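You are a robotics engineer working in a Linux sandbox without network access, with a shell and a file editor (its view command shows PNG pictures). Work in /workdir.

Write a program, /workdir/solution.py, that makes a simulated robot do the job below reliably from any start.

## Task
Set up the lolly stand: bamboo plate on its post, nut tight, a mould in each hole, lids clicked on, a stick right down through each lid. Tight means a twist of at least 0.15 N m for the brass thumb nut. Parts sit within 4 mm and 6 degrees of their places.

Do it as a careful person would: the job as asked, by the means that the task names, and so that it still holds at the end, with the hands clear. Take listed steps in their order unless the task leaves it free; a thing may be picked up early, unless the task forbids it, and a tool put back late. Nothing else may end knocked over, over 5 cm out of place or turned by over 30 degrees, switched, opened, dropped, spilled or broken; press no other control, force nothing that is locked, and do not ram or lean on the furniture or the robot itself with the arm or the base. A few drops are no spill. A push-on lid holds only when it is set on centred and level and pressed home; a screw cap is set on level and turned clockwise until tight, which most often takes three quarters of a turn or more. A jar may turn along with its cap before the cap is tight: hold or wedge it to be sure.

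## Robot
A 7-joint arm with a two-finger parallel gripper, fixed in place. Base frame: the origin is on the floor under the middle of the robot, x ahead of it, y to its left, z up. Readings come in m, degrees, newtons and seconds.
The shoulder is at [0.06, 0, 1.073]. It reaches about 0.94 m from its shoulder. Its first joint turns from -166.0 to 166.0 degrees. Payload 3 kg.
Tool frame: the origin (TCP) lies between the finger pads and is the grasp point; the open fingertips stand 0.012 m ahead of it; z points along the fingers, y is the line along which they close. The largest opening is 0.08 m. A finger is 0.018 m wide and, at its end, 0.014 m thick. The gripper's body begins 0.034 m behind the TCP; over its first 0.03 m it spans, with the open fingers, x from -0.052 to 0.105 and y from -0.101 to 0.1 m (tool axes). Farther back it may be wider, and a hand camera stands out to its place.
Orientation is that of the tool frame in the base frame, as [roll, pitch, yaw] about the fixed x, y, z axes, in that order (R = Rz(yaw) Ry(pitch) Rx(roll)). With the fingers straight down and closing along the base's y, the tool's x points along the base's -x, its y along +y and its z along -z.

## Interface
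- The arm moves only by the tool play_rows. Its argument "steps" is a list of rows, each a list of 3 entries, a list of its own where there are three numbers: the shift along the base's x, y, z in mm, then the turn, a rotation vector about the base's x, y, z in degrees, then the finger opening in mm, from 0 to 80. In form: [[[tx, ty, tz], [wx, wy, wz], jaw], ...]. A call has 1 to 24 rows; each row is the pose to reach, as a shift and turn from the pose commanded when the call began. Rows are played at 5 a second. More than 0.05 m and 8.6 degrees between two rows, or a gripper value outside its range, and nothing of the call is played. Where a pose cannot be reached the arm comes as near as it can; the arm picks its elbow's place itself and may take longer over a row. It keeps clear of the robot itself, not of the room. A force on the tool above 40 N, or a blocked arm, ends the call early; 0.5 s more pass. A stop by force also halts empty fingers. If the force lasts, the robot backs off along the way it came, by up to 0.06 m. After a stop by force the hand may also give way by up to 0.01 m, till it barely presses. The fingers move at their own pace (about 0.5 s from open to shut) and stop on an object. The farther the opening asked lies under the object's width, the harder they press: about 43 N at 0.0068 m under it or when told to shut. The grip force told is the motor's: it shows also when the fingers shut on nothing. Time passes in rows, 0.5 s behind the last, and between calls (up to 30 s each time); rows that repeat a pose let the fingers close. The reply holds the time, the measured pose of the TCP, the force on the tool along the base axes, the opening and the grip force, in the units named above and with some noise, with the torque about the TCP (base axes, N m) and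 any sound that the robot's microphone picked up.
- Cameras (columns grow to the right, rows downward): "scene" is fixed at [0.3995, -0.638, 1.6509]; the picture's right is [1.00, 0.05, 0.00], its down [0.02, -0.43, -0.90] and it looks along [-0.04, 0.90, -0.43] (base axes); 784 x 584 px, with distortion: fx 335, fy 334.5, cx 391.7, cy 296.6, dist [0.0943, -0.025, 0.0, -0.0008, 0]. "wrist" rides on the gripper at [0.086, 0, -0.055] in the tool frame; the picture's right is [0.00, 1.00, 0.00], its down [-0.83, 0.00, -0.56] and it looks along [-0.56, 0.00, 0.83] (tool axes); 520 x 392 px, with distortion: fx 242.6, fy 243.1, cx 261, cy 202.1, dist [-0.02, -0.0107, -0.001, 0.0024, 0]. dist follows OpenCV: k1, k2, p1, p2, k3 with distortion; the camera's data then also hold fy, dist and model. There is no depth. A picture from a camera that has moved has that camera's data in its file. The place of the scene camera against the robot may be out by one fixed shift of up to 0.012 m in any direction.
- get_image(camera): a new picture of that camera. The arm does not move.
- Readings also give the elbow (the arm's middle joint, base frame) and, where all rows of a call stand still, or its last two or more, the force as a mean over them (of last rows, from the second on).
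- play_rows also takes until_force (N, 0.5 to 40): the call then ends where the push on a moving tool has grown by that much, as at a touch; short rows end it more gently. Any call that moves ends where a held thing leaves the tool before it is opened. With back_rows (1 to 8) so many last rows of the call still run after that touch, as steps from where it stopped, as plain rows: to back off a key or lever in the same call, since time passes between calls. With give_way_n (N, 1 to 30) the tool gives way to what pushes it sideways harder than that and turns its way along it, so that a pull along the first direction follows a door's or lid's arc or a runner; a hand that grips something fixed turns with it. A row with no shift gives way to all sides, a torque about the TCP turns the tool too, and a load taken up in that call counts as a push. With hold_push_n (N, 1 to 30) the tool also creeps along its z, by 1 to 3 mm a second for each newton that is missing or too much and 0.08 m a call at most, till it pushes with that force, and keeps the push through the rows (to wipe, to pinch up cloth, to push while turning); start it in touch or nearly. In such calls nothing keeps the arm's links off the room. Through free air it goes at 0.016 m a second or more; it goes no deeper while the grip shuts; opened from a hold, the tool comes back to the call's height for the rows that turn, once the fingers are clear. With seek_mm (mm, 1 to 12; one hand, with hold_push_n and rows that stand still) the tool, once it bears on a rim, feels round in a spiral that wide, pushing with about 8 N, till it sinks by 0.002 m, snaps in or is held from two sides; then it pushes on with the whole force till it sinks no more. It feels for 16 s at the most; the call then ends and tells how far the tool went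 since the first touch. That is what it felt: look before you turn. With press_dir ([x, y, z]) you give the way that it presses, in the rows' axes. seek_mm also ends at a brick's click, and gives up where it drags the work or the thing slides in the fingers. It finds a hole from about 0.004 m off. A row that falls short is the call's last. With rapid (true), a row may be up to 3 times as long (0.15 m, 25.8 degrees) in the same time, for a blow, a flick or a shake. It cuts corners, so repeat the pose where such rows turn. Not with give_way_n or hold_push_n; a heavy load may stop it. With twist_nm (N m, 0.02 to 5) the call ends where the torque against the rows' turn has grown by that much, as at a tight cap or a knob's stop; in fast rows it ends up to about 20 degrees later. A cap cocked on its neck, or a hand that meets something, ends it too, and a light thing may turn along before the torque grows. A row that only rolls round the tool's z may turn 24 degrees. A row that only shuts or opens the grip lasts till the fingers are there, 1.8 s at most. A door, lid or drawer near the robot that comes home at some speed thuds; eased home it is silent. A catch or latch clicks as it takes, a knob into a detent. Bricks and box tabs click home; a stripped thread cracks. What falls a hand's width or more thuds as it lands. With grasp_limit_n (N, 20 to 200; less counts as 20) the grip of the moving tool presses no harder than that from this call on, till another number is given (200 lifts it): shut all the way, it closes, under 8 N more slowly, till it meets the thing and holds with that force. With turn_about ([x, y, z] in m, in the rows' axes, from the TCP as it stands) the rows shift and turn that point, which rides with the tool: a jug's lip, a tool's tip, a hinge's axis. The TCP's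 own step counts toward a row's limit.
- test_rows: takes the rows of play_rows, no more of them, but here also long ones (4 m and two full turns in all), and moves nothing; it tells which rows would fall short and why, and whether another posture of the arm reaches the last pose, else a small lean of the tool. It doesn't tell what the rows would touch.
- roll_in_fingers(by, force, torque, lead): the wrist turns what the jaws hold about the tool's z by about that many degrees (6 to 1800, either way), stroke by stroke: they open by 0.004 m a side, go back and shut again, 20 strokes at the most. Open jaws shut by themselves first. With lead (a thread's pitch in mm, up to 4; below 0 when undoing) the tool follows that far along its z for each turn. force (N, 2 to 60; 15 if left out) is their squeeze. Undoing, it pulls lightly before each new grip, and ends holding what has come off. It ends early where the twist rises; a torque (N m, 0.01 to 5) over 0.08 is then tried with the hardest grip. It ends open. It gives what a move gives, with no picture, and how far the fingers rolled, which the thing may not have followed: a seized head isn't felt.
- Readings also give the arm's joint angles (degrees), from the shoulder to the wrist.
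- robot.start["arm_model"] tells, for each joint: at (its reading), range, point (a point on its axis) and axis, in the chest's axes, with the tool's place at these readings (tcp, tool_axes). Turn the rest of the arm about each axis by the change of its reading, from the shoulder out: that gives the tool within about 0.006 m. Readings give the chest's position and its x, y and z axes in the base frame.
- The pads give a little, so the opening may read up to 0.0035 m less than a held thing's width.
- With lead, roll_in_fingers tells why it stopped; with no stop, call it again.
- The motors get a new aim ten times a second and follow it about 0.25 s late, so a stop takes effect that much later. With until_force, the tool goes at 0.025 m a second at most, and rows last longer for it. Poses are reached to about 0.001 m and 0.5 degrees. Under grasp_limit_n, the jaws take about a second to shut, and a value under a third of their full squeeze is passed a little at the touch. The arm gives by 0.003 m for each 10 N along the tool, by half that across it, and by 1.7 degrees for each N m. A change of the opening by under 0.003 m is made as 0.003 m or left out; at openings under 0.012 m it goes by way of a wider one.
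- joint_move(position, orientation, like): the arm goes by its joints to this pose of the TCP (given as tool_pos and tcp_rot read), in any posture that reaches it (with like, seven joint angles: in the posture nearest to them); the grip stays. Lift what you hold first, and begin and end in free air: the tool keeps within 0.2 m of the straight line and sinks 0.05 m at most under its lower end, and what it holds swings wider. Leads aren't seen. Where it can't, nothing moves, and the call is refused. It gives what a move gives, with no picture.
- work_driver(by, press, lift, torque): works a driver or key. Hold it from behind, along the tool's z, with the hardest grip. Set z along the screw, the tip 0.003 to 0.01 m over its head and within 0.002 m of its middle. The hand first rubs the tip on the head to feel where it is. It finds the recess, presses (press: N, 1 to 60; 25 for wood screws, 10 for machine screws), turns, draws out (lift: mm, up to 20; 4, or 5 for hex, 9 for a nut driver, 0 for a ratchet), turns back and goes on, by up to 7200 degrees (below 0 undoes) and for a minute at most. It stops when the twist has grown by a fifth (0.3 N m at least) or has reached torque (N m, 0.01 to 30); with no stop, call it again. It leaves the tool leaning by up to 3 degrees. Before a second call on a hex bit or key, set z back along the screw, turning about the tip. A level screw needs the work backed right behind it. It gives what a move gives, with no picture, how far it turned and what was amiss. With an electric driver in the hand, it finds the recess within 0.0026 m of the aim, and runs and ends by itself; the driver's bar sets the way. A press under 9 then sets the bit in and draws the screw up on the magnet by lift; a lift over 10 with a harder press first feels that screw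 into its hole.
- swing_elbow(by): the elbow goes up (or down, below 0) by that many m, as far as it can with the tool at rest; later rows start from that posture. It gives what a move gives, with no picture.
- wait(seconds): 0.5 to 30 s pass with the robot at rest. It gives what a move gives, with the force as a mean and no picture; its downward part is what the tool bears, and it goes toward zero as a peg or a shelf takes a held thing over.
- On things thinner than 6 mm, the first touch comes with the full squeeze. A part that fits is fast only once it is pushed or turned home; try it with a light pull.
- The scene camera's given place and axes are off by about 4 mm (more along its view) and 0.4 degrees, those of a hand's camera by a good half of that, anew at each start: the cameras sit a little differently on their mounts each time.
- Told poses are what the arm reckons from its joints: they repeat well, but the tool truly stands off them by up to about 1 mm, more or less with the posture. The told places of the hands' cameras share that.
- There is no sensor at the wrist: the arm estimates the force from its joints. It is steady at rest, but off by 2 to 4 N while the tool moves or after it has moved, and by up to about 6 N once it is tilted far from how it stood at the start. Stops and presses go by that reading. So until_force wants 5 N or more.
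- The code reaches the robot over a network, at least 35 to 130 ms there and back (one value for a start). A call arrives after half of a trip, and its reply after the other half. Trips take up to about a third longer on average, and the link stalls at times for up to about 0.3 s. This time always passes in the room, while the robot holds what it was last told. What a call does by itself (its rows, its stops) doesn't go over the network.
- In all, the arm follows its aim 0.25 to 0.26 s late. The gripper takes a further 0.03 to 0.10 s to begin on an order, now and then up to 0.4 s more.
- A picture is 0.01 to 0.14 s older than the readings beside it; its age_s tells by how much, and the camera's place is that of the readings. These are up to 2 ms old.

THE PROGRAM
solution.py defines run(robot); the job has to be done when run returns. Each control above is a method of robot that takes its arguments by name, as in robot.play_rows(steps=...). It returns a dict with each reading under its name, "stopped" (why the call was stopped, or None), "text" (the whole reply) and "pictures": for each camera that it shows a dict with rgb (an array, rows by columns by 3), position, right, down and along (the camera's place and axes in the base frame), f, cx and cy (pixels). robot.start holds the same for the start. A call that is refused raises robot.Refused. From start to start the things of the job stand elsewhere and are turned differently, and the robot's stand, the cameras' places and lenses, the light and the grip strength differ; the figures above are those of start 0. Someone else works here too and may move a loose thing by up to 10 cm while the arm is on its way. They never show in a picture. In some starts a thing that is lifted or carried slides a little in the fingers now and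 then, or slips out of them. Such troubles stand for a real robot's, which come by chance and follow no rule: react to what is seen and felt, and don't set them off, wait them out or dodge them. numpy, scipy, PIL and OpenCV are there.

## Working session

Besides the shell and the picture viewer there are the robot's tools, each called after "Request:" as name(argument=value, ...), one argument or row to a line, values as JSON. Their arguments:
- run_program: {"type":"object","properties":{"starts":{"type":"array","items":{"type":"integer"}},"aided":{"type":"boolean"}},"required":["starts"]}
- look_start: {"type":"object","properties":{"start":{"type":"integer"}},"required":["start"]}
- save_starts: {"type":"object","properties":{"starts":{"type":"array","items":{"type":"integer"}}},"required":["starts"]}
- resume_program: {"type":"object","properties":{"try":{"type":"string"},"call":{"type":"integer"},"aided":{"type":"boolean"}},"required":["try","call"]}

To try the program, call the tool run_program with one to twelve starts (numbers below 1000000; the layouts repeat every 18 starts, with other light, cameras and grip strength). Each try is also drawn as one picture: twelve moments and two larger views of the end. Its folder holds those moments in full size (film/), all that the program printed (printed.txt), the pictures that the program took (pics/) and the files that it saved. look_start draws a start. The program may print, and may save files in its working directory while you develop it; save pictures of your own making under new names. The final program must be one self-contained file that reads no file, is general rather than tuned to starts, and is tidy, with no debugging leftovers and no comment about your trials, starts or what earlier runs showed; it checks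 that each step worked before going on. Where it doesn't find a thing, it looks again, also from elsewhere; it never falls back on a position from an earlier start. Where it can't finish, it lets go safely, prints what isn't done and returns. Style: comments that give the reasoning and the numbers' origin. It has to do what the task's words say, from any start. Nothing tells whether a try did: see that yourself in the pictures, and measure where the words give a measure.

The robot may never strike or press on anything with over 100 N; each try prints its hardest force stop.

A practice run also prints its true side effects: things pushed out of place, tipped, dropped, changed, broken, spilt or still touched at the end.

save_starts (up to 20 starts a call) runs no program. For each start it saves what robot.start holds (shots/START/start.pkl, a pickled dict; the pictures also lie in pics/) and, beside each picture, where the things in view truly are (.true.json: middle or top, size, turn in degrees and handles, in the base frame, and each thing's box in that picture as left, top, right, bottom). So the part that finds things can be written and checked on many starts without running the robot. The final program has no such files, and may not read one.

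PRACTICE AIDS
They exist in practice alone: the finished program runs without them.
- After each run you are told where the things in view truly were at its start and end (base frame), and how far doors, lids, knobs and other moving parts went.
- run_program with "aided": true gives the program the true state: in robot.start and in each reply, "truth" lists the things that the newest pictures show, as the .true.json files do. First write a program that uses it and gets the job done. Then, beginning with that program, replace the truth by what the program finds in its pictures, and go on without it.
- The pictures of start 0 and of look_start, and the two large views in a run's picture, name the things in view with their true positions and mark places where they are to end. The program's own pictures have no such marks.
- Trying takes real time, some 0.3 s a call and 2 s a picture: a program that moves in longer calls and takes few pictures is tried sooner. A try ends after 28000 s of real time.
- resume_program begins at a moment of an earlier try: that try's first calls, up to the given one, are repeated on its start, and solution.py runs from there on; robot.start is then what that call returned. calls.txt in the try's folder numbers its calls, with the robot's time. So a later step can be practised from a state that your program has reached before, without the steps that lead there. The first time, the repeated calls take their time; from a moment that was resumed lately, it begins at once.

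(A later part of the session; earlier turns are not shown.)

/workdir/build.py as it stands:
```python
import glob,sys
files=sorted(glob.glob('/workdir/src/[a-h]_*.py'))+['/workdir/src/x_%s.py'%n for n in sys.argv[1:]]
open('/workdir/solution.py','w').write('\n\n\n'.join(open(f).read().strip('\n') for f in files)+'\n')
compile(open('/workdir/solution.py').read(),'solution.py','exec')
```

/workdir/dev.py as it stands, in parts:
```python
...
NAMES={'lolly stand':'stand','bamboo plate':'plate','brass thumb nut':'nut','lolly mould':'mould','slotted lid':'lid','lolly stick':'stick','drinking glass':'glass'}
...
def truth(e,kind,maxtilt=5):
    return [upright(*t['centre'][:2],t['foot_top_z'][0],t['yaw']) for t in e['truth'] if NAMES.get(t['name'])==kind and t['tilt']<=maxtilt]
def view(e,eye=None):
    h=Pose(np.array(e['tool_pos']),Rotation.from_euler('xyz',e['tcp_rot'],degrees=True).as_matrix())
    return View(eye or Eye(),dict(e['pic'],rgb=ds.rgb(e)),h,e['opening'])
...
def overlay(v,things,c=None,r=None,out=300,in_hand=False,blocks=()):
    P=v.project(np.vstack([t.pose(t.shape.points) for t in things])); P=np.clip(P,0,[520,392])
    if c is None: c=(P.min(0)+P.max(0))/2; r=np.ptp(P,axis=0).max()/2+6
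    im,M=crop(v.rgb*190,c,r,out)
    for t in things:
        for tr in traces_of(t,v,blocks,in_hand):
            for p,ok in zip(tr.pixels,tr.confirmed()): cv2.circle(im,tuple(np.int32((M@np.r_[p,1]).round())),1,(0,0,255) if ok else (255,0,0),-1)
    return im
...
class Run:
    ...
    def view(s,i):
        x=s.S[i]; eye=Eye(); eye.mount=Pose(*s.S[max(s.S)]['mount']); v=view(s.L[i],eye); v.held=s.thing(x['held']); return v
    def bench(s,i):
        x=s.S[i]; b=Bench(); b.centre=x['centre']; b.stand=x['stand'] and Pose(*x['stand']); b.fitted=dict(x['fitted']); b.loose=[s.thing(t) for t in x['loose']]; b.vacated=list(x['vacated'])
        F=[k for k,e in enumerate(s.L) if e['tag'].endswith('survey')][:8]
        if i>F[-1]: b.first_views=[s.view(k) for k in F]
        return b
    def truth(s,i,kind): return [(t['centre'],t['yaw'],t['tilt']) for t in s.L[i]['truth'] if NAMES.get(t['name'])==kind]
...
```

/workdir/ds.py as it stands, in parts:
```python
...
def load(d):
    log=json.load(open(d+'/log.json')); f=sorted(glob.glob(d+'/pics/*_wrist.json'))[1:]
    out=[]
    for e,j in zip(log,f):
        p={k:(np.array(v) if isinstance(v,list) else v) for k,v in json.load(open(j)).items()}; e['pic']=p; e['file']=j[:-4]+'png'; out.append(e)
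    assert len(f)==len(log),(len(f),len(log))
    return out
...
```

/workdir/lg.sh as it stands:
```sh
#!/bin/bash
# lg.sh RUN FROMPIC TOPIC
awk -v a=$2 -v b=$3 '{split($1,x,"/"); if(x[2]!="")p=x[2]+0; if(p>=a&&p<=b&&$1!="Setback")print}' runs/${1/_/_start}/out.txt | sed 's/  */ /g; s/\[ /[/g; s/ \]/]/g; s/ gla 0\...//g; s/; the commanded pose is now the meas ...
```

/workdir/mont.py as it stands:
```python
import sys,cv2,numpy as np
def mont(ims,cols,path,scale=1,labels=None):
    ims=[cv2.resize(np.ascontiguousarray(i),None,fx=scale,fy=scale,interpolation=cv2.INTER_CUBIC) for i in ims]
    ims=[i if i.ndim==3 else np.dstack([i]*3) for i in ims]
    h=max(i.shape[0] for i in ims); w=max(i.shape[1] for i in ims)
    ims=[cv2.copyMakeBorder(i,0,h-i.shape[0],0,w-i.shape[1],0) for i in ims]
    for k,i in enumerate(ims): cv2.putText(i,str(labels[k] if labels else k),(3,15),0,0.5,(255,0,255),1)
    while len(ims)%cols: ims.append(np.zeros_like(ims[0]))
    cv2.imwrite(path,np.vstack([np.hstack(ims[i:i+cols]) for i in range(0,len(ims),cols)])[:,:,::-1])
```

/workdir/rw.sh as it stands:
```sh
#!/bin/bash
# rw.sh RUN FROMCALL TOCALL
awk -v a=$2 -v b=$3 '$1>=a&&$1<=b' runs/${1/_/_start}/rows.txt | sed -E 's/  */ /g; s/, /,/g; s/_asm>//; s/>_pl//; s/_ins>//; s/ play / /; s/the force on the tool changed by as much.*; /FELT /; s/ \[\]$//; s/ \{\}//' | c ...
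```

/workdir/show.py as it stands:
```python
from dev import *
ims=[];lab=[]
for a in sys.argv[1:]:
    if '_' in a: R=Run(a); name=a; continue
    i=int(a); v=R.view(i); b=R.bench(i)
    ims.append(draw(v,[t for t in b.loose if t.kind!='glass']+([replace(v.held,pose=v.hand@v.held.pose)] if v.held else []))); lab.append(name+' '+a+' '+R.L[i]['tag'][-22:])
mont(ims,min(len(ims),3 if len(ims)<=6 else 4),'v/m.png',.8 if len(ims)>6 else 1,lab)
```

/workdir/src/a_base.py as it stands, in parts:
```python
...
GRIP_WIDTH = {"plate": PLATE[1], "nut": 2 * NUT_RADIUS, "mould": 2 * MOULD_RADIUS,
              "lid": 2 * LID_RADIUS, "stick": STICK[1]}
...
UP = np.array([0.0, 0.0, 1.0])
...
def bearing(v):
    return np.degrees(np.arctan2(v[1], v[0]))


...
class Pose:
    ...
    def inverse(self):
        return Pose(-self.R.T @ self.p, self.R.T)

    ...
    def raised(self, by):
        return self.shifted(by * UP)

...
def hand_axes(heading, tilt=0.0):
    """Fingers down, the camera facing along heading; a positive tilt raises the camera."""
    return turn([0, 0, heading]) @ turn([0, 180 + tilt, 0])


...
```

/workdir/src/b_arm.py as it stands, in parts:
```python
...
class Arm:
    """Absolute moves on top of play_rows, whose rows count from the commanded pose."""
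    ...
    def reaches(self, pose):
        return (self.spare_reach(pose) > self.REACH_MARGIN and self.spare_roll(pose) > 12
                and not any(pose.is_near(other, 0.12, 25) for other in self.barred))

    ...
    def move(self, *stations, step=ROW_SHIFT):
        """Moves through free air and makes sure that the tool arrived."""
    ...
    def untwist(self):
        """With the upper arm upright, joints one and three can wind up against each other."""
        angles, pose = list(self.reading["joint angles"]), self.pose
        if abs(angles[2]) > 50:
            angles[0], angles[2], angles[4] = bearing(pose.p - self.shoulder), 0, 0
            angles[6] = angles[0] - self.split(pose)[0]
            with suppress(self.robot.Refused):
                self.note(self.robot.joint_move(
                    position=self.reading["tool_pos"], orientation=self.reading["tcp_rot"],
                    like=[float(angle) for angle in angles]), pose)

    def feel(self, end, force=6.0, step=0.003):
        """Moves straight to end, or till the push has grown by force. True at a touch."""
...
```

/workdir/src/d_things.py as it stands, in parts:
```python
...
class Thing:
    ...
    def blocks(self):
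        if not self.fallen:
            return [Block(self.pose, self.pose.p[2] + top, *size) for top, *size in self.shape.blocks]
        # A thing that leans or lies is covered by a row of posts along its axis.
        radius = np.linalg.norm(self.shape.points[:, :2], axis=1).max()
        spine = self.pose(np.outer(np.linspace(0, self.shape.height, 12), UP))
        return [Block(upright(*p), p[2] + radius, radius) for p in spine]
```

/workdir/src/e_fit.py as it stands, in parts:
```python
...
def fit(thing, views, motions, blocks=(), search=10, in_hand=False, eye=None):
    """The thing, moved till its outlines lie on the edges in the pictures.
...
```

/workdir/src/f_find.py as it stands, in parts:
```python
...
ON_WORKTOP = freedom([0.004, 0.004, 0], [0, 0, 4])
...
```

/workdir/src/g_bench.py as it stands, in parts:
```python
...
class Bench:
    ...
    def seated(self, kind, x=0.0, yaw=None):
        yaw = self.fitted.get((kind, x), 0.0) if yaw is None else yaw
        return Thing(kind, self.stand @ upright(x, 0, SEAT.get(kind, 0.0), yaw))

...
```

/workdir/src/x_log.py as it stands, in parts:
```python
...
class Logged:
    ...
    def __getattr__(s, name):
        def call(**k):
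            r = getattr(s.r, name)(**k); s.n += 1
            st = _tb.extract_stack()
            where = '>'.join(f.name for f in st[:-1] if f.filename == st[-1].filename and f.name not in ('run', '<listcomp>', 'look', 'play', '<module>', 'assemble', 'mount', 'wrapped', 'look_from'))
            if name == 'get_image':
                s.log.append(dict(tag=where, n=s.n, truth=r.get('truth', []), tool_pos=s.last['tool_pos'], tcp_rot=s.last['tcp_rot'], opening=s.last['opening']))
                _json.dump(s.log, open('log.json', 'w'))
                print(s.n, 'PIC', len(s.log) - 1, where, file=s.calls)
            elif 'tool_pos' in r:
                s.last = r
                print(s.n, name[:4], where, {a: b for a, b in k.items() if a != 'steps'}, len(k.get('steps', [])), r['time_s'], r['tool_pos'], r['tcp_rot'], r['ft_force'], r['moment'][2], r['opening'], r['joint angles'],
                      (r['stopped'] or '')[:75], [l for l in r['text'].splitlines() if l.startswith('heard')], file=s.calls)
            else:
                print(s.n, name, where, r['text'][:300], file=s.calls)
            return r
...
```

View /workdir/v/m.png

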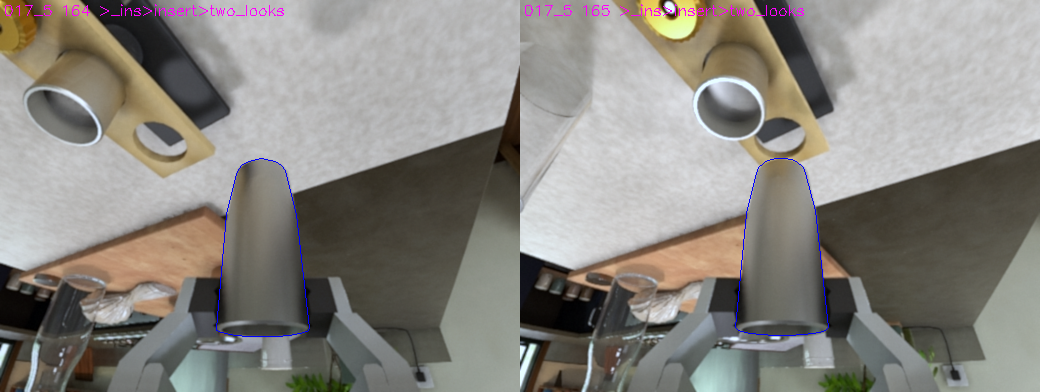

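```bash
cd /workdir && ./lg.sh 017_12 13 22 | cut -c1-140; ./rw.sh 017_12 44 50 200; ./lg.sh 017_12 130 134 | cut -c1-140;  ./lg.sh 017_12 167 171 | cut -c1-140; ./lg.sh 017_12 287 300 | cut -c1-140; ./lg.sh 017_12 83 100 | cut -c1-140
```

```text
30/13 survey pla 0.98 rac 0.87 lid 0.78 lid 0.78 lid 0.75 lid 0.74 nut 0.93 mou 0.87 mou 0.84 mou 0.79 mou 0.78 sti 0.73 sti 0.58 sti 0.56 s
30/13 choose plate [238 381 904] head 133 lean [0 0 0] at 13 direct
34/15 measured plate 0.96 moved [-0.3 0.1 0.] 0.1 lean 0.0 ERR [0.2 1.4 0.] yaw -0.2 tilt 0
37/15 close_on dz -0.3 open 53.6
42/17 sighted 0.84 [0.2 0.2 -0.7] open 53.6
42/17 follow_load ERR [0.6 0.3 0.5] yaw 0.3 tilt 0
42/17 measured stand 0.77 moved [-0.7 0.7 0.] 0.1 lean 0.0 ERR [0.2 1.5 0.5] yaw -0.1 tilt 0
45/18 sighted 0.86 [0. 0.1 0.2] open 53.6
45/18 follow_load ERR [0.3 0.5 0.8] yaw -0.2 tilt 0
46/18 lower plate 5.9 [-2.5, -1.1, -1.2]
47/18 feel_in SEEK [-2.1 -5.2 -1.3]
54/20 measured plate 0.96 moved [-1.6 -5.5 0.4] 0.4 lean 0.4 ERR [0.6 0.9 0.4] yaw 0.3 tilt 0
57/20 press PRESS
61/22 measured plate 0.96 moved [-1.5 -5.5 0.5] 0.4 lean 0.3 ERR [0.7 0.9 0.5] yaw 0.3 tilt 0
61/22 secure DONE False ('plate', 0.0) t=110 cpu=17
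 ! it does not go home (last fit plate 0.96)
44 insert>feel {'until_force': 8} 8 72.2 [0.3136,0.4643,0.9861] [-180.0,0.1,-38.0] [-1.0,0.4,-0.9] 0.24 0.0536 [66.5,2.9,-5.2,128.4,0.5,48.7,-81.1]
45 PIC 18 insert
46 insert>lower>feel {'until_force': 6.0} 9 74.3 [0.3137,0.4642,0.9651] [-180.0,0.1,-38.0] [-2.5,-1.1,-1.2] 0.12 0.0536 [66.1,4.8,-4.8,129.5,0.7,45.8,-81.2] stopped in row 7: FELT th
47 insert>feel_in {'hold_push_n': 8,'seek_mm': 4,'press_dir': [0,0,-1]} 3 91.8 [0.311,0.459,0.9572] [-179.9,-1.4,-37.5] [0.7,-8.6,8.9] -0.04 0.0536 [64.4,4.8,-2.8,130.9,-1.7,44.6,-79.6]
48 insert>release>set_jaw 3 93.6 [0.3111,0.4588,0.9574] [-179.9,-1.4,-37.5] [-2.4,-0.3,-0.4] 0.14 0.0635 [64.4,4.7,-2.8,131.0,-1.7,44.6,-79.7]
49 insert>release>move 4 95.0 [0.3086,0.4608,0.9838] [179.6,-1.2,-37.5] [0.0,0.2,-0.4] -0.06 0.0635 [64.2,2.5,-2.3,129.2,-1.4,48.9,-79.7]
50 insert>release>move 2 95.9 [0.3111,0.4595,0.9869] [-179.9,-1.4,-37.0] [-2.6,0.1,-0.3] -0.01 0.0635 [64.1,2.0,-2.4,129.4,-1.8,48.8,-80.1]
376/130 choose mould F97 [258 416 920] head 52 lean [0 -27 0] at 69 MOVE
380/132 measured mould 0.74 moved [-0.8 0. 2.4] 0.2 lean 97.1 ERR [0.8 1.2 1.6] yaw 0.0 tilt 96
383/132 close_on dz -0.4 open 34.1
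384/133 sighted 0.57 [-3.2 -0. 1.1] open 34.1
 ! a move ended early (stopped in row 4: the held thing left the tool) (last fit mould 0.57)
474/167 choose mould F90 [276 365 917] head 56 lean [0 -20 0] at 69 MOVE
478/169 measured mould 0.77 moved [0.6 1.3 0.] 179.8 lean 90.0 ERR [1.5 1.6 0.4] yaw 0.0 tilt 90
481/169 close_on dz 0.0 open 33.5
482/170 sighted 0.70 [0. 0.3 -0.] open 33.5
 ! a move ended early (stopped in row 5: the held thing left the tool) (last fit mould 0.70)
783/287 choose lid F90 [74 621 920] head 19 lean [0 -25 0] at 9 MOVE
787/289 measured lid 0.79 moved [0.4 -0.2 0.] 0.6 lean 90.0 ERR [0.9 0.6 -0.7] yaw -87.1 tilt 86
790/289 close_on dz -0.2 open 40.6
791/290 sighted 0.58 [1.4 -0.4 -2.6] open 40.6
793/290 lower lid 24.5 [-4.6, -3.9, 4.6]
795/290 put_down PUT lean 0 hand [-0. 50. 0.]
795/290 choose lid [320 350 911] head 73 lean [0 -20 0] at 16 direct
799/292 measured lid 0.94 moved [0.1 -0.6 0.] 1.0 lean 0.0 ERR [0.8 0.9 0.] yaw -1.4 tilt 0
802/292 close_on dz -0.5 open 40.3
803/293 sighted 0.78 [-0.4 -0. -1.6] open 40.3
808/295 sighted 0.87 [-1.9 -0. -0.1] open 40.6
808/295 follow_load ERR [0.5 0.5 -1.1] yaw -1.4 tilt 1
808/295 measured mould 0.51 moved [-2.7 5.7 0.] 0.0 lean 0.0 ERR [-2.6 4.8 -2.] yaw 0.0 tilt 11
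811/296 sighted 0.87 [-1.1 0.2 -0.5] open 40.6
811/296 follow_load ERR [0.9 -0.1 -1.] yaw -1.4 tilt 1
812/296 lower lid 6.4 [-2.6, -1.1, 0.7]
813/296 feel_in SEEK [4. -2.8 0.7]
815/296 push heard: snap
821/298 measured lid 0.95 moved [3.4 -5.4 0.] -88.5 lean 0.5 ERR [0.8 0.4 0.] yaw -0.6 tilt 0
825/298 push heard: snap
826/298 press PRESS
830/300 measured lid 0.95 moved [3.6 -5.4 0.5] -88.1 lean 0.4 ERR [1. 0.4 0.5] yaw -0.3 tilt 0
830/300 secure DONE False ('lid', -0.042) t=1521 cpu=428
 ! it does not go home (last fit lid 0.95)
200/83 sighted 0.80 [-0.3 -0.1 -0.2] open 25.7
203/83 lower nut -0.3 [-3.2, 1.0, 2.1]
205/83 put_down PUT lean 90 hand [0. 55. 0.]
205/83 choose nut F90 [238 381 913] head 7 lean [22 38 0] at 15 MOVE
210/85 measured nut 0.84 moved [0.8 -1.7 0.] 2.3 lean 90.0 ERR [1. -0.3 -0.9] yaw 0.0 tilt 90
213/85 close_on dz 0.2 open 25.1
214/86 sighted 0.71 [0.2 1.2 1.4] open 25.1
216/86 lower nut 0.8 [-1.7, 2.0, -1.1]
218/86 put_down PUT lean 0 hand [-0. -35. 0.]
218/86 choose nut [238 381 907] head 30 lean [0 0 0] at 13 direct
222/88 measured nut 0.88 moved [-0. 2.8 0.] -154.0 lean 0.0 ERR [1.2 1.3 0.5] yaw 0.0 tilt 0
222/88 choose nut [238 384 907] head 36 lean [0 0 0] at 13 direct
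226/90 measured nut 0.88 moved [0.1 -0.1 0.] 8.1 lean 0.0 ERR [1.2 1.2 0.5] yaw 0.0 tilt 0
226/90 choose nut [238 384 907] head 34 lean [0 0 0] at 13 direct
230/92 measured nut 0.87 moved [-0.8 -0.8 3.8] -5.6 lean 167.0 ERR [0.4 0.4 4.3] yaw 0.0 tilt 0
230/92 choose nut F167 [237 383 911] head 112 lean [-12 -36 0] at -4 MOVE
 ! the arm does not settle on its aim (last fit nut 0.77)
251/100 survey rac 0.86 lid 0.93 lid 0.93 lid 0.93 lid 0.91 nut 0.88 mou 0.85 mou 0.85 mou 0.85 mou 0.81 sti 0.77 sti 0.56 sti 0.47 sti 0.30
```

```bash
cd /workdir && cat > t28.py <<'E'
from dev import *
R=Run('017_5'); b=R.bench(165); V=[R.view(164),R.view(165)]; t=b.seated('plate'); B=b.blocks(but=t)
f=fit(t,V,ON_WORKTOP,B,14); g=fit(t,V,ON_WORKTOP,B,3); print(f.support,1000*(f.middle-t.middle),g.support,1000*(g.middle-t.middle),R.truth(165,'plate'),t.middle)
ims=[overlay(v,[f],blocks=B) for v in V]
for i in (50,52):
    v=R.view(i); t=replace(v.held,pose=v.hand@v.held.pose); ims.append(overlay(v,[t],in_hand=True))
cv2.imwrite('v/m.png',np.hstack(ims)[...,::-1])
E
python t28.py; ./lg.sh 017_5 49 52 | cut -c1-140
```

```text
0.44680851063829785 [-0.09 -2.51  0.  ] 0.44680851063829785 [-0.09 -2.51  0.  ] [([0.472, 0.647, 0.95], -44.0, 0)] [0.47 0.65 0.95]
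117/49 measured nut 0.92 moved [-0.1 0. 0.] -2.4 lean 0.0 ERR [-0.9 -0.3 0.5] yaw 0.0 tilt 0
120/49 close_on dz -0.3 open 25.5
121/50 sighted 0.65 [0.2 -0.1 -0.5] open 25.5
125/52 sighted 0.76 [3.6 0. -3.7] open 25.5
125/52 follow_load SLID ERR [-1.4 -5.3 0.4] yaw 0.0 tilt 0
125/52 measured plate 0.91 moved [0.2 -1.7 0.] 0.1 lean 0.0 ERR [-1.4 -1.1 0.] yaw -0.4 tilt 0
127/52 lower nut 0.9 [-2.2, -2.2, 1.3]
129/52 put_down PUT lean 0 hand [-0. -30. 0.]
 ! the seat cannot be reached with this grip (last fit plate 0.91)
```

View /workdir/v/m.png

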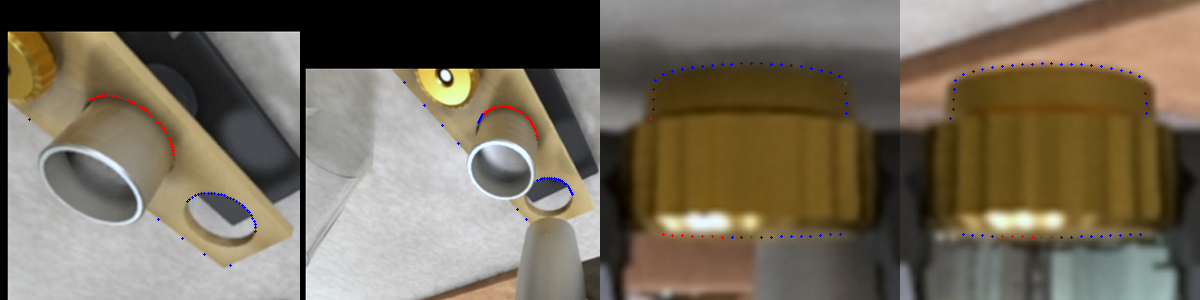

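```bash
cd /workdir && ./rw.sh 017_12 792 795 220; grep -n "lower lid 1[0-9]" runs/017_start12/out.txt runs/017_start5/out.txt; grep -B3 "does not settle" runs/017_start12/out.txt | head -3 | cut -c1-100; ./rw.sh 017_12 231 236 200; ./lg.sh 017_12 424 437 | cut -c1-130 | head -20; grep -h "left the tool" runs/01[37]*/out.txt | grep 'stopped in' | grep '!' | sed -E 's/.*(row [0-9]+).*last fit ([a-z]+).*/\1 \2/' | tr '\n' ';'; python show.py 017_12 290 331 435 436 >/dev/null
```

```text
792 fetch>put_down>travel>move 22 1465.4 [0.0835,0.6245,0.9463] [-179.7,-49.7,-160.2] [-3.1,-3.9,3.7] -0.43 0.0406 [37.5,51.8,52.5,87.2,5.4,80.4,63.5]
793 fetch>put_down>lower>feel {'until_force': 6.0} 10 1466.7 [0.0825,0.6243,0.9406] [-179.7,-49.6,-160.2] [-4.6,-3.9,4.6] -0.35 0.0406 [37.8,52.1,52.2,87.4,5.3,79.8,63.2] stopped in row 3: FELT th
794 fetch>put_down>release>set_jaw 3 1468.0 [0.0839,0.625,0.9405] [-179.6,-50.0,-160.3] [-3.8,-3.5,4.0] -0.36 0.0515 [37.8,52.4,52.1,86.9,5.4,80.3,63.2]
795 fetch>put_down>release>move 4 1469.4 [0.0835,0.6245,0.9702] [-179.7,-50.0,-160.2] [-3.9,-3.7,2.8] -0.62 0.0515 [37.1,50.0,53.3,86.5,6.7,82.4,64.2]
runs/017_start12/out.txt:244:749/274 lower lid 10.3 [-3.5, -0.2, -0.4]
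runs/017_start12/out.txt:303:907/331 lower lid 14.4 [-4.9, -3.2, 4.0]
runs/017_start5/out.txt:237:723/267 lower lid 13.5 [-1.7, -2.4, 0.5]
runs/017_start5/out.txt:292:890/334 lower lid 16.0 [-2.6, -0.9, 1.2]
226/90 choose nut [238 384 907] head 34 lean [0 0 0] at 13 direct
230/92 measured nut 0.87 moved [-0.8 -0.8  3.8] -5.6 lean 167.0 ERR [0.4 0.4 4.3] yaw 0.0 tilt 0
230/92 choose nut F167 [237 383 911] head 112 lean [-12 -36   0] at -4 MOVE
231 fetch>pick>approach>two_looks>travel>move 15 405.4 [0.1762,0.313,1.0429] [-166.7,34.8,-66.5] [-2.7,1.6,-0.9] -0.2 0.0372 [17.0,-79.1,48.5,173.8,84.0,72.2,-95.6]
232 fetch>pick>approach>two_looks>travel>move 2 406.1 [0.1762,0.3129,1.0429] [-166.8,34.8,-66.6] [-2.8,1.5,-0.9] -0.18 0.0372 [17.0,-79.0,48.4,173.7,83.9,72.2,-95.5]
233 fetch>pick>approach>two_looks>travel>move 2 406.9 [0.1762,0.3129,1.0428] [-166.8,34.8,-66.6] [-2.7,1.5,-1.0] -0.18 0.0372 [17.0,-79.0,48.4,173.8,83.9,72.2,-95.5]
234 survey>rise>move 4 408.2 [0.1761,0.3128,1.1696] [-166.8,34.8,-66.6] [-2.9,0.0,1.1] -0.39 0.0372 [10.1,-78.5,31.4,159.3,65.6,83.4,-88.5]
235 survey>travel>move 15 412.2 [0.3878,0.2645,1.1696] [-180.0,-12.0,-165.8] [-1.1,-0.7,2.6] -0.08 0.0797 [-17.5,-26.8,44.7,120.5,20.2,91.8,6.2]
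236 PIC 93 survey
1152/424 measured stick 0.96 moved [-0.7 0.9 0.] 0.3 lean 90.0 ERR [-0.4 1.6 0.5] yaw -0.2 tilt 90
1156/424 close_on dz -1.5 open 8.7
 ! the arm fell short of its aim (last fit stick 0.96)
1176/432 survey rac 0.87 lid 0.89 stiF8@3 0.64 sti 0.62 sti 0.46
1180/434 sighted 0.81 [-5. 0.2 9.3] open 8.7
1180/434 follow_load SLID ERR [0.5 0.4 2.5] yaw -0.3 tilt 4
1180/434 measured lid 0.73 moved [-1. -0.4 0.] 0.6 lean 0.0 ERR [1.1 0.2 0.] yaw 0.3 tilt 0
1183/435 sighted 0.82 [-1. 0.3 1.5] open 8.7
1183/435 follow_load SLID ERR [-0.9 1.7 2.2] yaw -0.9 tilt 1
1186/436 sighted 0.82 [-0.3 0.1 0.4] open 8.7
1186/436 follow_load ERR [-1.5 1.2 2.] yaw -1.0 tilt 2
1187/436 lower stick 59.6 [-5.0, -2.2, 1.0]
1189/436 lower stick 60.0 [-4.4, -2.4, 1.7]
1191/436 lower stick 59.6 [-3.1, -2.7, 0.9]
1193/436 lower stick 59.5 [-4.4, -2.6, 0.3]
1195/436 lower stick 50.3 [-4.6, -2.9, 0.4]
1197/436 lower stick 58.9 [-3.7, -2.6, 0.2]
1199/436 lower stick 49.9 [-4.3, -2.2, 1.6]
1201/436 lower stick 58.9 [-5.6, -2.5, 0.1]
1203/436 lower stick 47.7 [-5.2, -1.7, 2.2]
row 8 lid;row 8 mould;row 9 lid;row 6 mould;row 4 mould;row 2 stick;row 2 stick;row 5 mould;row 17 nut;row 4 mould;row 5 mould;row 8 mould;row 17 lid;row 4 stick;row 4 lid;
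```

View /workdir/v/m.png

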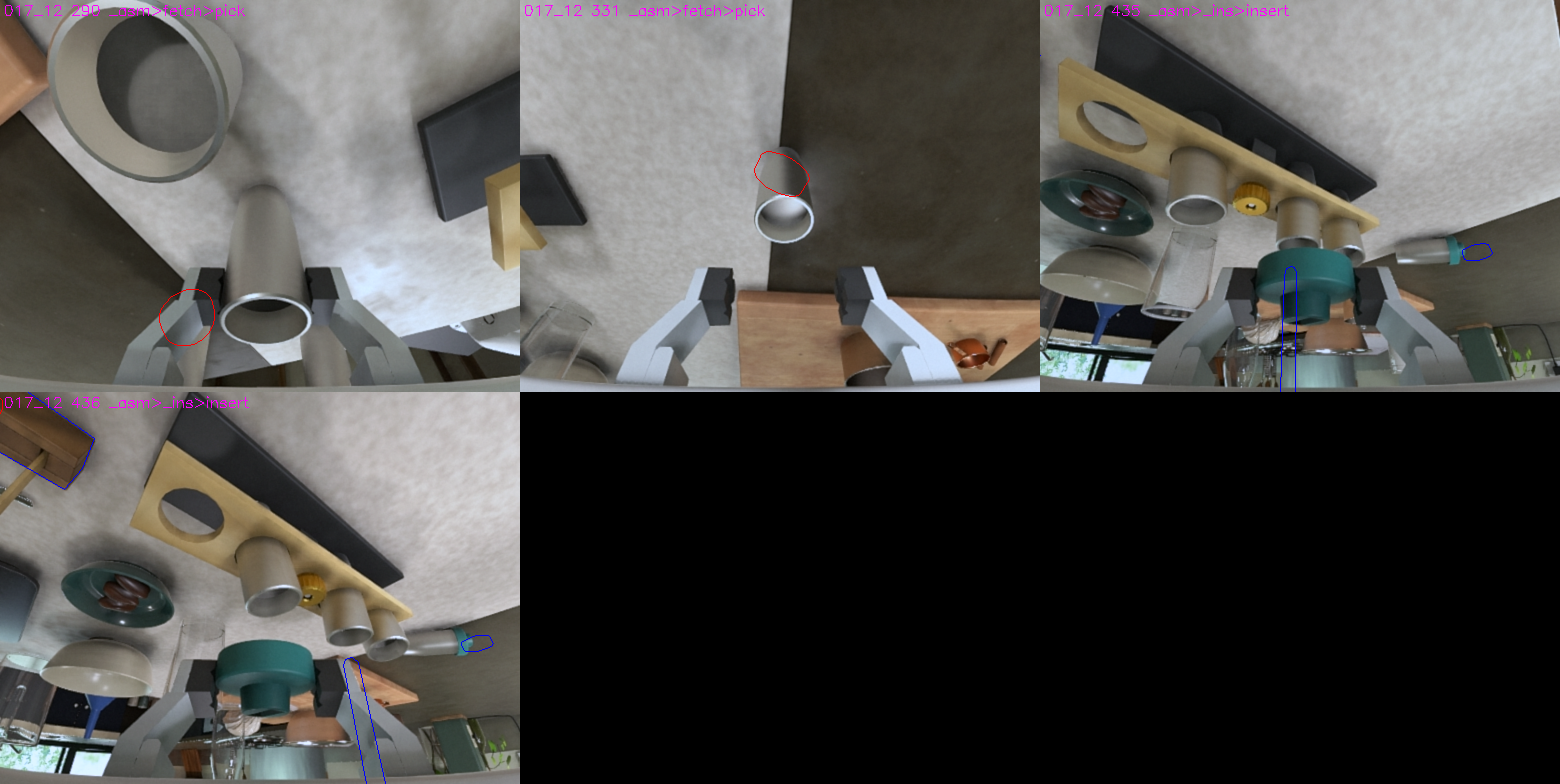

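```bash
cd /workdir && cat ds.py | head -20; ls runs/017_start12/pics | tail -3; ls runs/017_start12/pics | wc -l
```

```text
import json,glob,cv2,numpy as np
def load(d):
    log=json.load(open(d+'/log.json')); f=sorted(glob.glob(d+'/pics/*_wrist.json'))[1:]
    out=[]
    for e,j in zip(log,f):
        p={k:(np.array(v) if isinstance(v,list) else v) for k,v in json.load(open(j)).items()}; e['pic']=p; e['file']=j[:-4]+'png'; out.append(e)
    assert len(f)==len(log),(len(f),len(log))
    return out
def rgb(e): return cv2.imread(e['file'])[:,:,::-1].copy()
996_wrist.png
998_wrist.json
998_wrist.png
978
```

```bash
cd /workdir && sed -i "s|f=sorted(glob.glob(d+'/pics/\*_wrist.json'))|f=sorted(glob.glob(d+'/pics/*_wrist.json'),key=lambda p:int(p.split('/')[-1].split('_')[0]))|" ds.py && python show.py 017_12 290 331 435 436 >/dev/null; ./rw.sh 017_12 1157 1157 220;  ./rw.sh 017_12 1187 1189 220; cat slides.py | head -20
```

```text
1157 insert>two_looks>travel>move 22 2171.7 [0.12,0.4607,0.9945] [-179.8,-3.5,-85.2] [-2.0,-1.4,1.2] 0.02 0.0087 [78.6,-6.7,4.2,137.7,-0.5,52.3,-11.7]
1187 insert>lower>feel {'until_force': 6.0} 18 2234.9 [0.3175,0.4531,1.1222] [-179.9,58.7,-37.9] [-5.0,-2.2,1.0] -0.42 0.0087 [58.3,-1.7,-16.1,121.9,57.8,82.0,-120.8] stopped in row 3: FELT th
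1188 insert>feel_in>move 4 2236.2 [0.3194,0.4556,1.1294] [-179.9,58.8,-37.9] [-5.2,-1.1,-0.6] -0.68 0.0087 [58.2,-1.5,-16.1,120.9,57.8,82.5,-120.0]
1189 insert>feel_in>lower>feel {'until_force': 6.0} 19 2237.6 [0.3191,0.4554,1.1226] [-180.0,58.8,-37.9] [-4.4,-2.4,1.7] -0.6 0.0087 [58.1,-1.1,-15.9,121.4,58.0,82.1,-120.8] stopped in row 4: FELT th
import sys,re,numpy as np
for d in sys.argv[1:]:
    prev=None
    for l in open(d+'/out.txt'):
        m=re.match(r'\s+(\w+) (grip|lifted|over|mouth) \[(.*)\] (\d+)',l)
        if m:
            v=np.array([float(x) for x in m[3].split()]+[float(m[4])])
            if m[2]!='grip' and np.abs(v-prev).max()>=2: print(d,m[1],m[2],prev,v)
            prev=v
        m=re.match(r'(\w+) plan ([\d.]+)',l)
        if m and float(m[2])>8: print(d,l.strip())
        if 'press' in l and 'False False' in l or 'False True' in l: print(d,l.strip())
    print(d,[l.strip()[-75:-30] for l in open(d+'/out.txt') if 'stroke' in l][-1],sum('stroke' in l for l in open(d+'/out.txt')),[l.split()[-2] for l in open(d+'/out.txt') if 'nut grip' in l])
```

View /workdir/v/m.png

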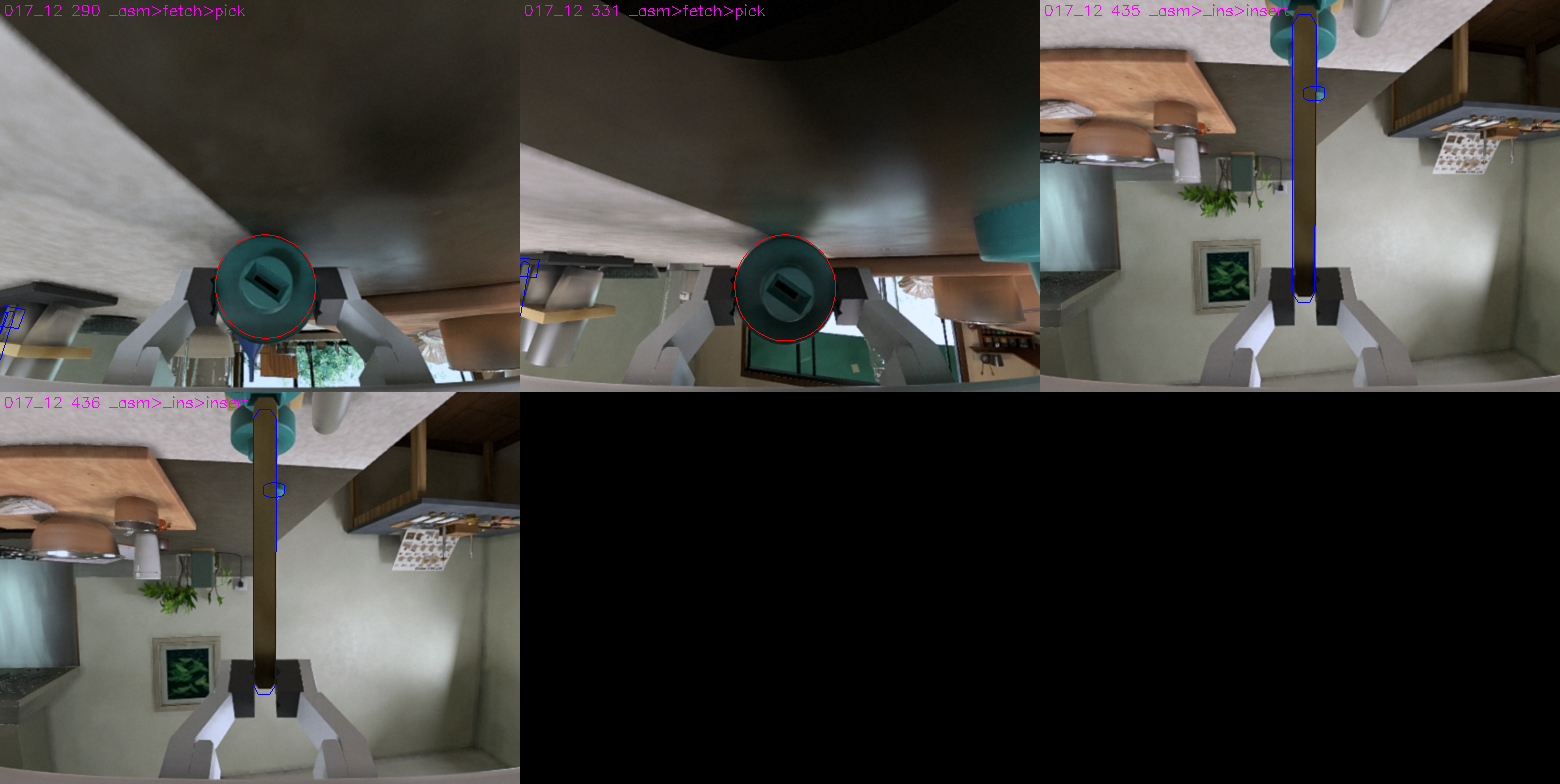

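```bash
cd /workdir && cat > t28.py <<'E'
from dev import *
R=Run('017_12')
for i in (289,290,291,301,302,303,304,305,330,331,332,336,337,366,367,368,369,370):
    print(i,R.L[i]['tag'][-22:],[t for t in R.truth(i,'lid') if t[0][0]<.15],[t for t in R.truth(i,'mould') if t[0][0]<.2])
E
python t28.py; cat > src/x_probe.py <<'E'
def run(robot):
    arm = Arm(robot)
    out = bearing(arm.aim.p - arm.shoulder)
    base = np.array([0.3, 0.45, 1.2])
    for heading in (50, 140, 200):
        for tilt in (0, -45, 45, 70):
            try:
                hand = Pose(base, hand_axes(heading, tilt))
                if not arm.reaches(hand): continue
                res = []
                for f in (6, 6, 6, 8, 8):
                    arm.move(hand)
                    res.append(int(arm.feel(hand.raised(-0.03), f, 0.004)))
                print(heading, tilt, res, arm.reading['ft_force'], arm.reading['joint angles'])
            except Setback as e:
                print(heading, tilt, e, arm.reading['joint angles'], repr(arm.reading['text'][:330]), arm.reading['stopped'])
    arm.move(Pose(base, hand_axes(50, 0)))
    r = robot.play_rows(steps=[[[25 * k, 25 * k, 10 * k], [0, 0, 0], 80] for k in range(1, 20)])
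    print(repr(r['text']), r['stopped'], [k for k in r])
    r = robot.test_rows(steps=[[[200, 200, 0], [0, 0, 0], 80]])
    print(repr(r['text']), [k for k in r])
    r = robot.test_rows(steps=[[[-200, -200, 0], [0, 0, 0], 80]])
    print(repr(r['text']), [k for k in r])
E
python build.py probe
```

```text
289 ick>approach>two_looks [([0.074, 0.621, 0.921], -73.0, 86)] [([0.114, 0.635, 0.918], -62.0, 86)]
290 _asm>fetch>pick [([0.074, 0.621, 0.921], -73.0, 86)] [([0.114, 0.635, 0.918], -62.0, 86)]
291 ick>approach>two_looks [([0.072, 0.618, 0.921], -72.0, 86)] [([0.111, 0.633, 0.918], -61.0, 86)]
301 _asm>survey [([0.072, 0.618, 0.921], -72.0, 86)] [([0.111, 0.633, 0.918], -61.0, 86)]
302 _asm>survey [([0.072, 0.618, 0.921], -72.0, 86)] [([0.111, 0.633, 0.918], -61.0, 86)]
303 _asm>survey [([0.072, 0.618, 0.921], -72.0, 86)] [([0.111, 0.633, 0.918], -61.0, 86)]
304 _asm>survey [([0.072, 0.618, 0.921], -72.0, 86)] [([0.111, 0.633, 0.918], -61.0, 86)]
305 _asm>survey [([0.072, 0.618, 0.921], -72.0, 86)] [([0.111, 0.633, 0.918], -61.0, 86)]
330 ick>approach>two_looks [([0.072, 0.618, 0.921], -72.0, 86), ([0.001, 0.666, 0.911], -14.0, 0)] [([0.111, 0.633, 0.918], -61.0, 86)]
331 _asm>fetch>pick [([0.072, 0.619, 0.921], -72.0, 86), ([0.001, 0.666, 0.911], -14.0, 0)] [([0.111, 0.634, 0.918], -61.0, 86)]
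332 ick>approach>two_looks [([0.072, 0.624, 0.922], -73.0, 85), ([0.001, 0.666, 0.911], -14.0, 0)] [([0.112, 0.638, 0.918], -57.0, 85)]
336 _asm>survey [([0.072, 0.624, 0.922], -73.0, 85), ([0.001, 0.666, 0.911], -14.0, 0)] [([0.112, 0.638, 0.918], -57.0, 85)]
337 _asm>survey [([0.072, 0.624, 0.922], -73.0, 85), ([0.001, 0.666, 0.911], -14.0, 0)] [([0.112, 0.638, 0.918], -57.0, 85)]
366 ick>approach>two_looks [([0.072, 0.624, 0.922], -73.0, 85), ([0.001, 0.666, 0.911], -14.0, 0)] [([0.112, 0.638, 0.918], -57.0, 85)]
367 ick>approach>two_looks [([0.072, 0.624, 0.922], -73.0, 85), ([0.001, 0.666, 0.911], -14.0, 0)] [([0.112, 0.638, 0.918], -57.0, 85)]
368 ick>approach>two_looks [([0.072, 0.624, 0.922], -73.0, 85), ([0.001, 0.666, 0.911], -14.0, 0)] [([0.112, 0.638, 0.918], -57.0, 85)]
369 _asm>fetch>pick [([0.072, 0.624, 0.922], -74.0, 85), ([0.001, 0.666, 0.911], -14.0, 0)] [([0.112, 0.638, 0.918], -59.0, 85)]
370 _asm>survey [([0.001, 0.666, 0.911], -14.0, 0)] [([0.188, 0.484, 0.917], 59.0, 90)]
```

Request:
run_program(
  starts=[12],
  aided=true,
)

```text
start 12: the program ran to its end; ended at 194 s after 114 calls; force stops 0; side effects: none; picture: runs/018_start12/film.png
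truly, at the start (base frame, m): lolly stand middle [0.337, 0.444, 0.933], turned 142.0 degrees; bamboo plate middle [0.238, 0.38, 0.904], turned -47.0 degrees; lolly mould middle [0.188, 0.599, 0.939], turned -35.0 degrees; lolly stick middle [0.571, 0.285, 0.967], turned 45.0 degrees; lolly mould middle [0.158, 0.531, 0.939], turned 103.0 degrees; lolly stick middle [0.548, 0.308, 0.967], turned 45.0 degrees; lolly mould middle [0.251, 0.649, 0.939], turned -178.0 degrees; lolly stick middle [0.52, 0.336, 0.967], turned 45.0 degrees; lolly mould middle [0.077, 0.621, 0.939], turned 77.0 degrees; lolly stick middle [0.495, 0.361, 0.967], turned 45.0 degrees; brass thumb nut middle [0.076, 0.518, 0.907], turned -66.0 degrees; slotted lid middle [0.38, 0.216, 0.911], turned -45.0 degrees; slotted lid middle [0.434, 0.138, 0.911], turned -52.0 degrees; slotted lid middle [0.428, 0.275, 0.911], turned -46.0 degrees; slotted lid middle [0.524, 0.215, 0.911], turned -67.0 degrees; drinking glass middle [0.449, 0.605, 0.955], turned -45.0 degrees
truly, at the end (base frame, m): lolly stand middle [0.337, 0.444, 0.933], turned 142.0 degrees; bamboo plate middle [0.238, 0.38, 0.904], turned -47.0 degrees; lolly mould middle [0.188, 0.599, 0.939], turned -35.0 degrees; lolly stick middle [0.571, 0.285, 0.967], turned 45.0 degrees; lolly mould middle [0.158, 0.531, 0.939], turned 103.0 degrees; lolly stick middle [0.548, 0.308, 0.967], turned 45.0 degrees; lolly mould middle [0.251, 0.649, 0.939], turned -178.0 degrees; lolly stick middle [0.52, 0.336, 0.967], turned 45.0 degrees; lolly mould middle [0.077, 0.621, 0.939], turned 77.0 degrees; lolly stick middle [0.495, 0.361, 0.967], turned 45.0 degrees; brass thumb nut middle [0.076, 0.518, 0.907], turned -66.0 degrees; slotted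 lid middle [0.38, 0.216, 0.911], turned -45.0 degrees; slotted lid middle [0.434, 0.138, 0.911], turned -52.0 degrees; slotted lid middle [0.428, 0.275, 0.911], turned -46.0 degrees; slotted lid middle [0.524, 0.215, 0.911], turned -67.0 degrees; drinking glass middle [0.449, 0.605, 0.955], turned -45.0 degrees
50 0 [0, 0, 0, 0, 0] [0.1, -1.7, 1.0] [60.6, -9.4, 1.2, 114.7, 0.2, 74.7, 11.8]
50 -45 [0, 0, 0, 0, 0] [-2.2, 3.3, -2.5] [54.9, -26.3, 5.9, 147.7, -21.7, 15.3, 30.0]
50 45 [0, 0, 0, 0, 0] [-2.6, -1.8, 3.3] [61.8, 23.4, -4.2, 71.9, 8.7, 129.3, 9.8]
140 0 [0, 0, 0, 0, 0] [-2.0, -0.5, -1.4] [65.0, -9.5, -2.8, 114.7, -0.7, 74.7, -77.5]
140 -45 [0, 0, 0, 0, 0] [-2.4, -0.2, -0.2] [65.1, -10.2, -16.9, 121.3, 43.9, 75.1, -105.8]
140 45 [0, 0, 0, 0, 0] [-2.6, -0.6, 0.5] [66.5, 0.8, 10.8, 106.9, -39.1, 95.4, -58.3]
140 70 [0, 0, 0, 0, 0] [-2.4, 0.3, 0.8] [74.7, 8.7, 9.3, 105.7, -57.1, 110.1, -53.2]
200 0 [0, 0, 0, 0, 0] [-1.2, 0.3, -0.4] [75.8, -9.5, -12.9, 114.6, -2.1, 74.7, -136.4]
200 -45 [0, 0, 0, 0, 0] [-2.7, -3.5, 3.4] [68.5, 16.4, -20.4, 84.5, 28.1, 119.6, -147.9]
200 45 [0, 0, 0, 0, 0] [-1.9, 1.1, -1.6] [68.6, -22.5, 0.0, 138.0, -50.1, 43.2, -100.2]
200 70 [0, 0, 0, 0, 0] [-4.5, 3.1, -2.7] [60.3, -23.4, 10.7, 143.4, -87.1, 43.9, -66.6]
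"time_s: 194.2\ntool_pos: [0.4342, 0.584, 1.2537]\ntcp_rot: [179.9, 0.0, -130.0]\nft_force: [-1.7, -1.0, -1.0]\nmoment: [-0.01, -0.36, 0.06]\nopening: 0.08\ngrasp_force: 0.0\njoint angles: [53.5, 40.6, 10.4, 31.0, -7.1, 108.6, 9.1]\nelbow: [0.207, 0.2239, 1.2601]\nout of reach, approached as far as the arm can: row 6 (row 6: the arm is stretched; short by 0.023 m and 0.0 degrees)\njoints allow a turn about the tool's z of: [110.0, -220.0]\nchest position: [0.0, -0.0001, 1.0729]\nchest axes: [[1.0, 0.0, 0.0], [0.0, 1.0, -0.0001], [0.0, 0.0001, 1.0]]" None ['stopped', 'text', 'time_s', 'tool_pos', 'tcp_rot', 'ft_force', 'moment', 'opening', 'grasp_force', 'joint angles', 'elbow', 'out of reach, approached as far as the arm can', "joints allow a turn about the tool's z of", 'chest position', 'chest axes', 'truth', 'pictures']
'would fall short: row 1 (row 1: the arm is stretched; short by 0.282 m and 0.0 degrees; no clear posture reaches the last pose from here)' ['stopped', 'text', 'would fall short', 'truth', 'pictures']
'every row is in reach' ['stopped', 'text', 'every row is in reach', 'truth', 'pictures']
```

```bash
cd /workdir && cat > t30.py <<'E'
from dev import *
import json
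n={}
for d in sorted(glob.glob('runs/01[1347]_*')):
    L=json.load(open(d+'/log.json'))
    ref=None
    for i,e in enumerate(L):
        h=Pose(np.array(e['tool_pos']),Rotation.from_euler('xyz',e['tcp_rot'],degrees=True).as_matrix())
        if 'insert' in e['tag'] or e['tag'].endswith('pick'):
            k=min(GRIP_WIDTH,key=lambda k:abs(GRIP_WIDTH[k]-.001-e['opening']))
            T=[t for t in e['truth'] if NAMES.get(t['name'])==k]
            if not T: continue
            t=min(T,key=lambda t:np.linalg.norm(t['centre']-h(UP*.02))); p=1000*h.inverse()(t['centre'])
            if ref is None or e['tag'].endswith('pick'): ref=(p,t['tilt']); n[k]=n.get(k,0)+1
            elif np.abs(p-ref[0]).max()>2.0 or abs(t['tilt']-ref[1])>2 and t['tilt']<20 and ref[1]<20: print(d[5:],i,k,np.round(p-ref[0],1),ref[1],t['tilt']); ref=(p,t['tilt'])
        else: ref=None
print(n)
E
python t30.py
```

```text
017_start1 319 stick [-1.8 -0.6 -2.6] 4 0
017_start12 435 stick [ 0.   0.4 -0.9] 4 1
017_start5 303 lid [-1.8  0.2  0.6] 0 16
{'plate': 17, 'nut': 29, 'mould': 101, 'lid': 88, 'stick': 46}
```

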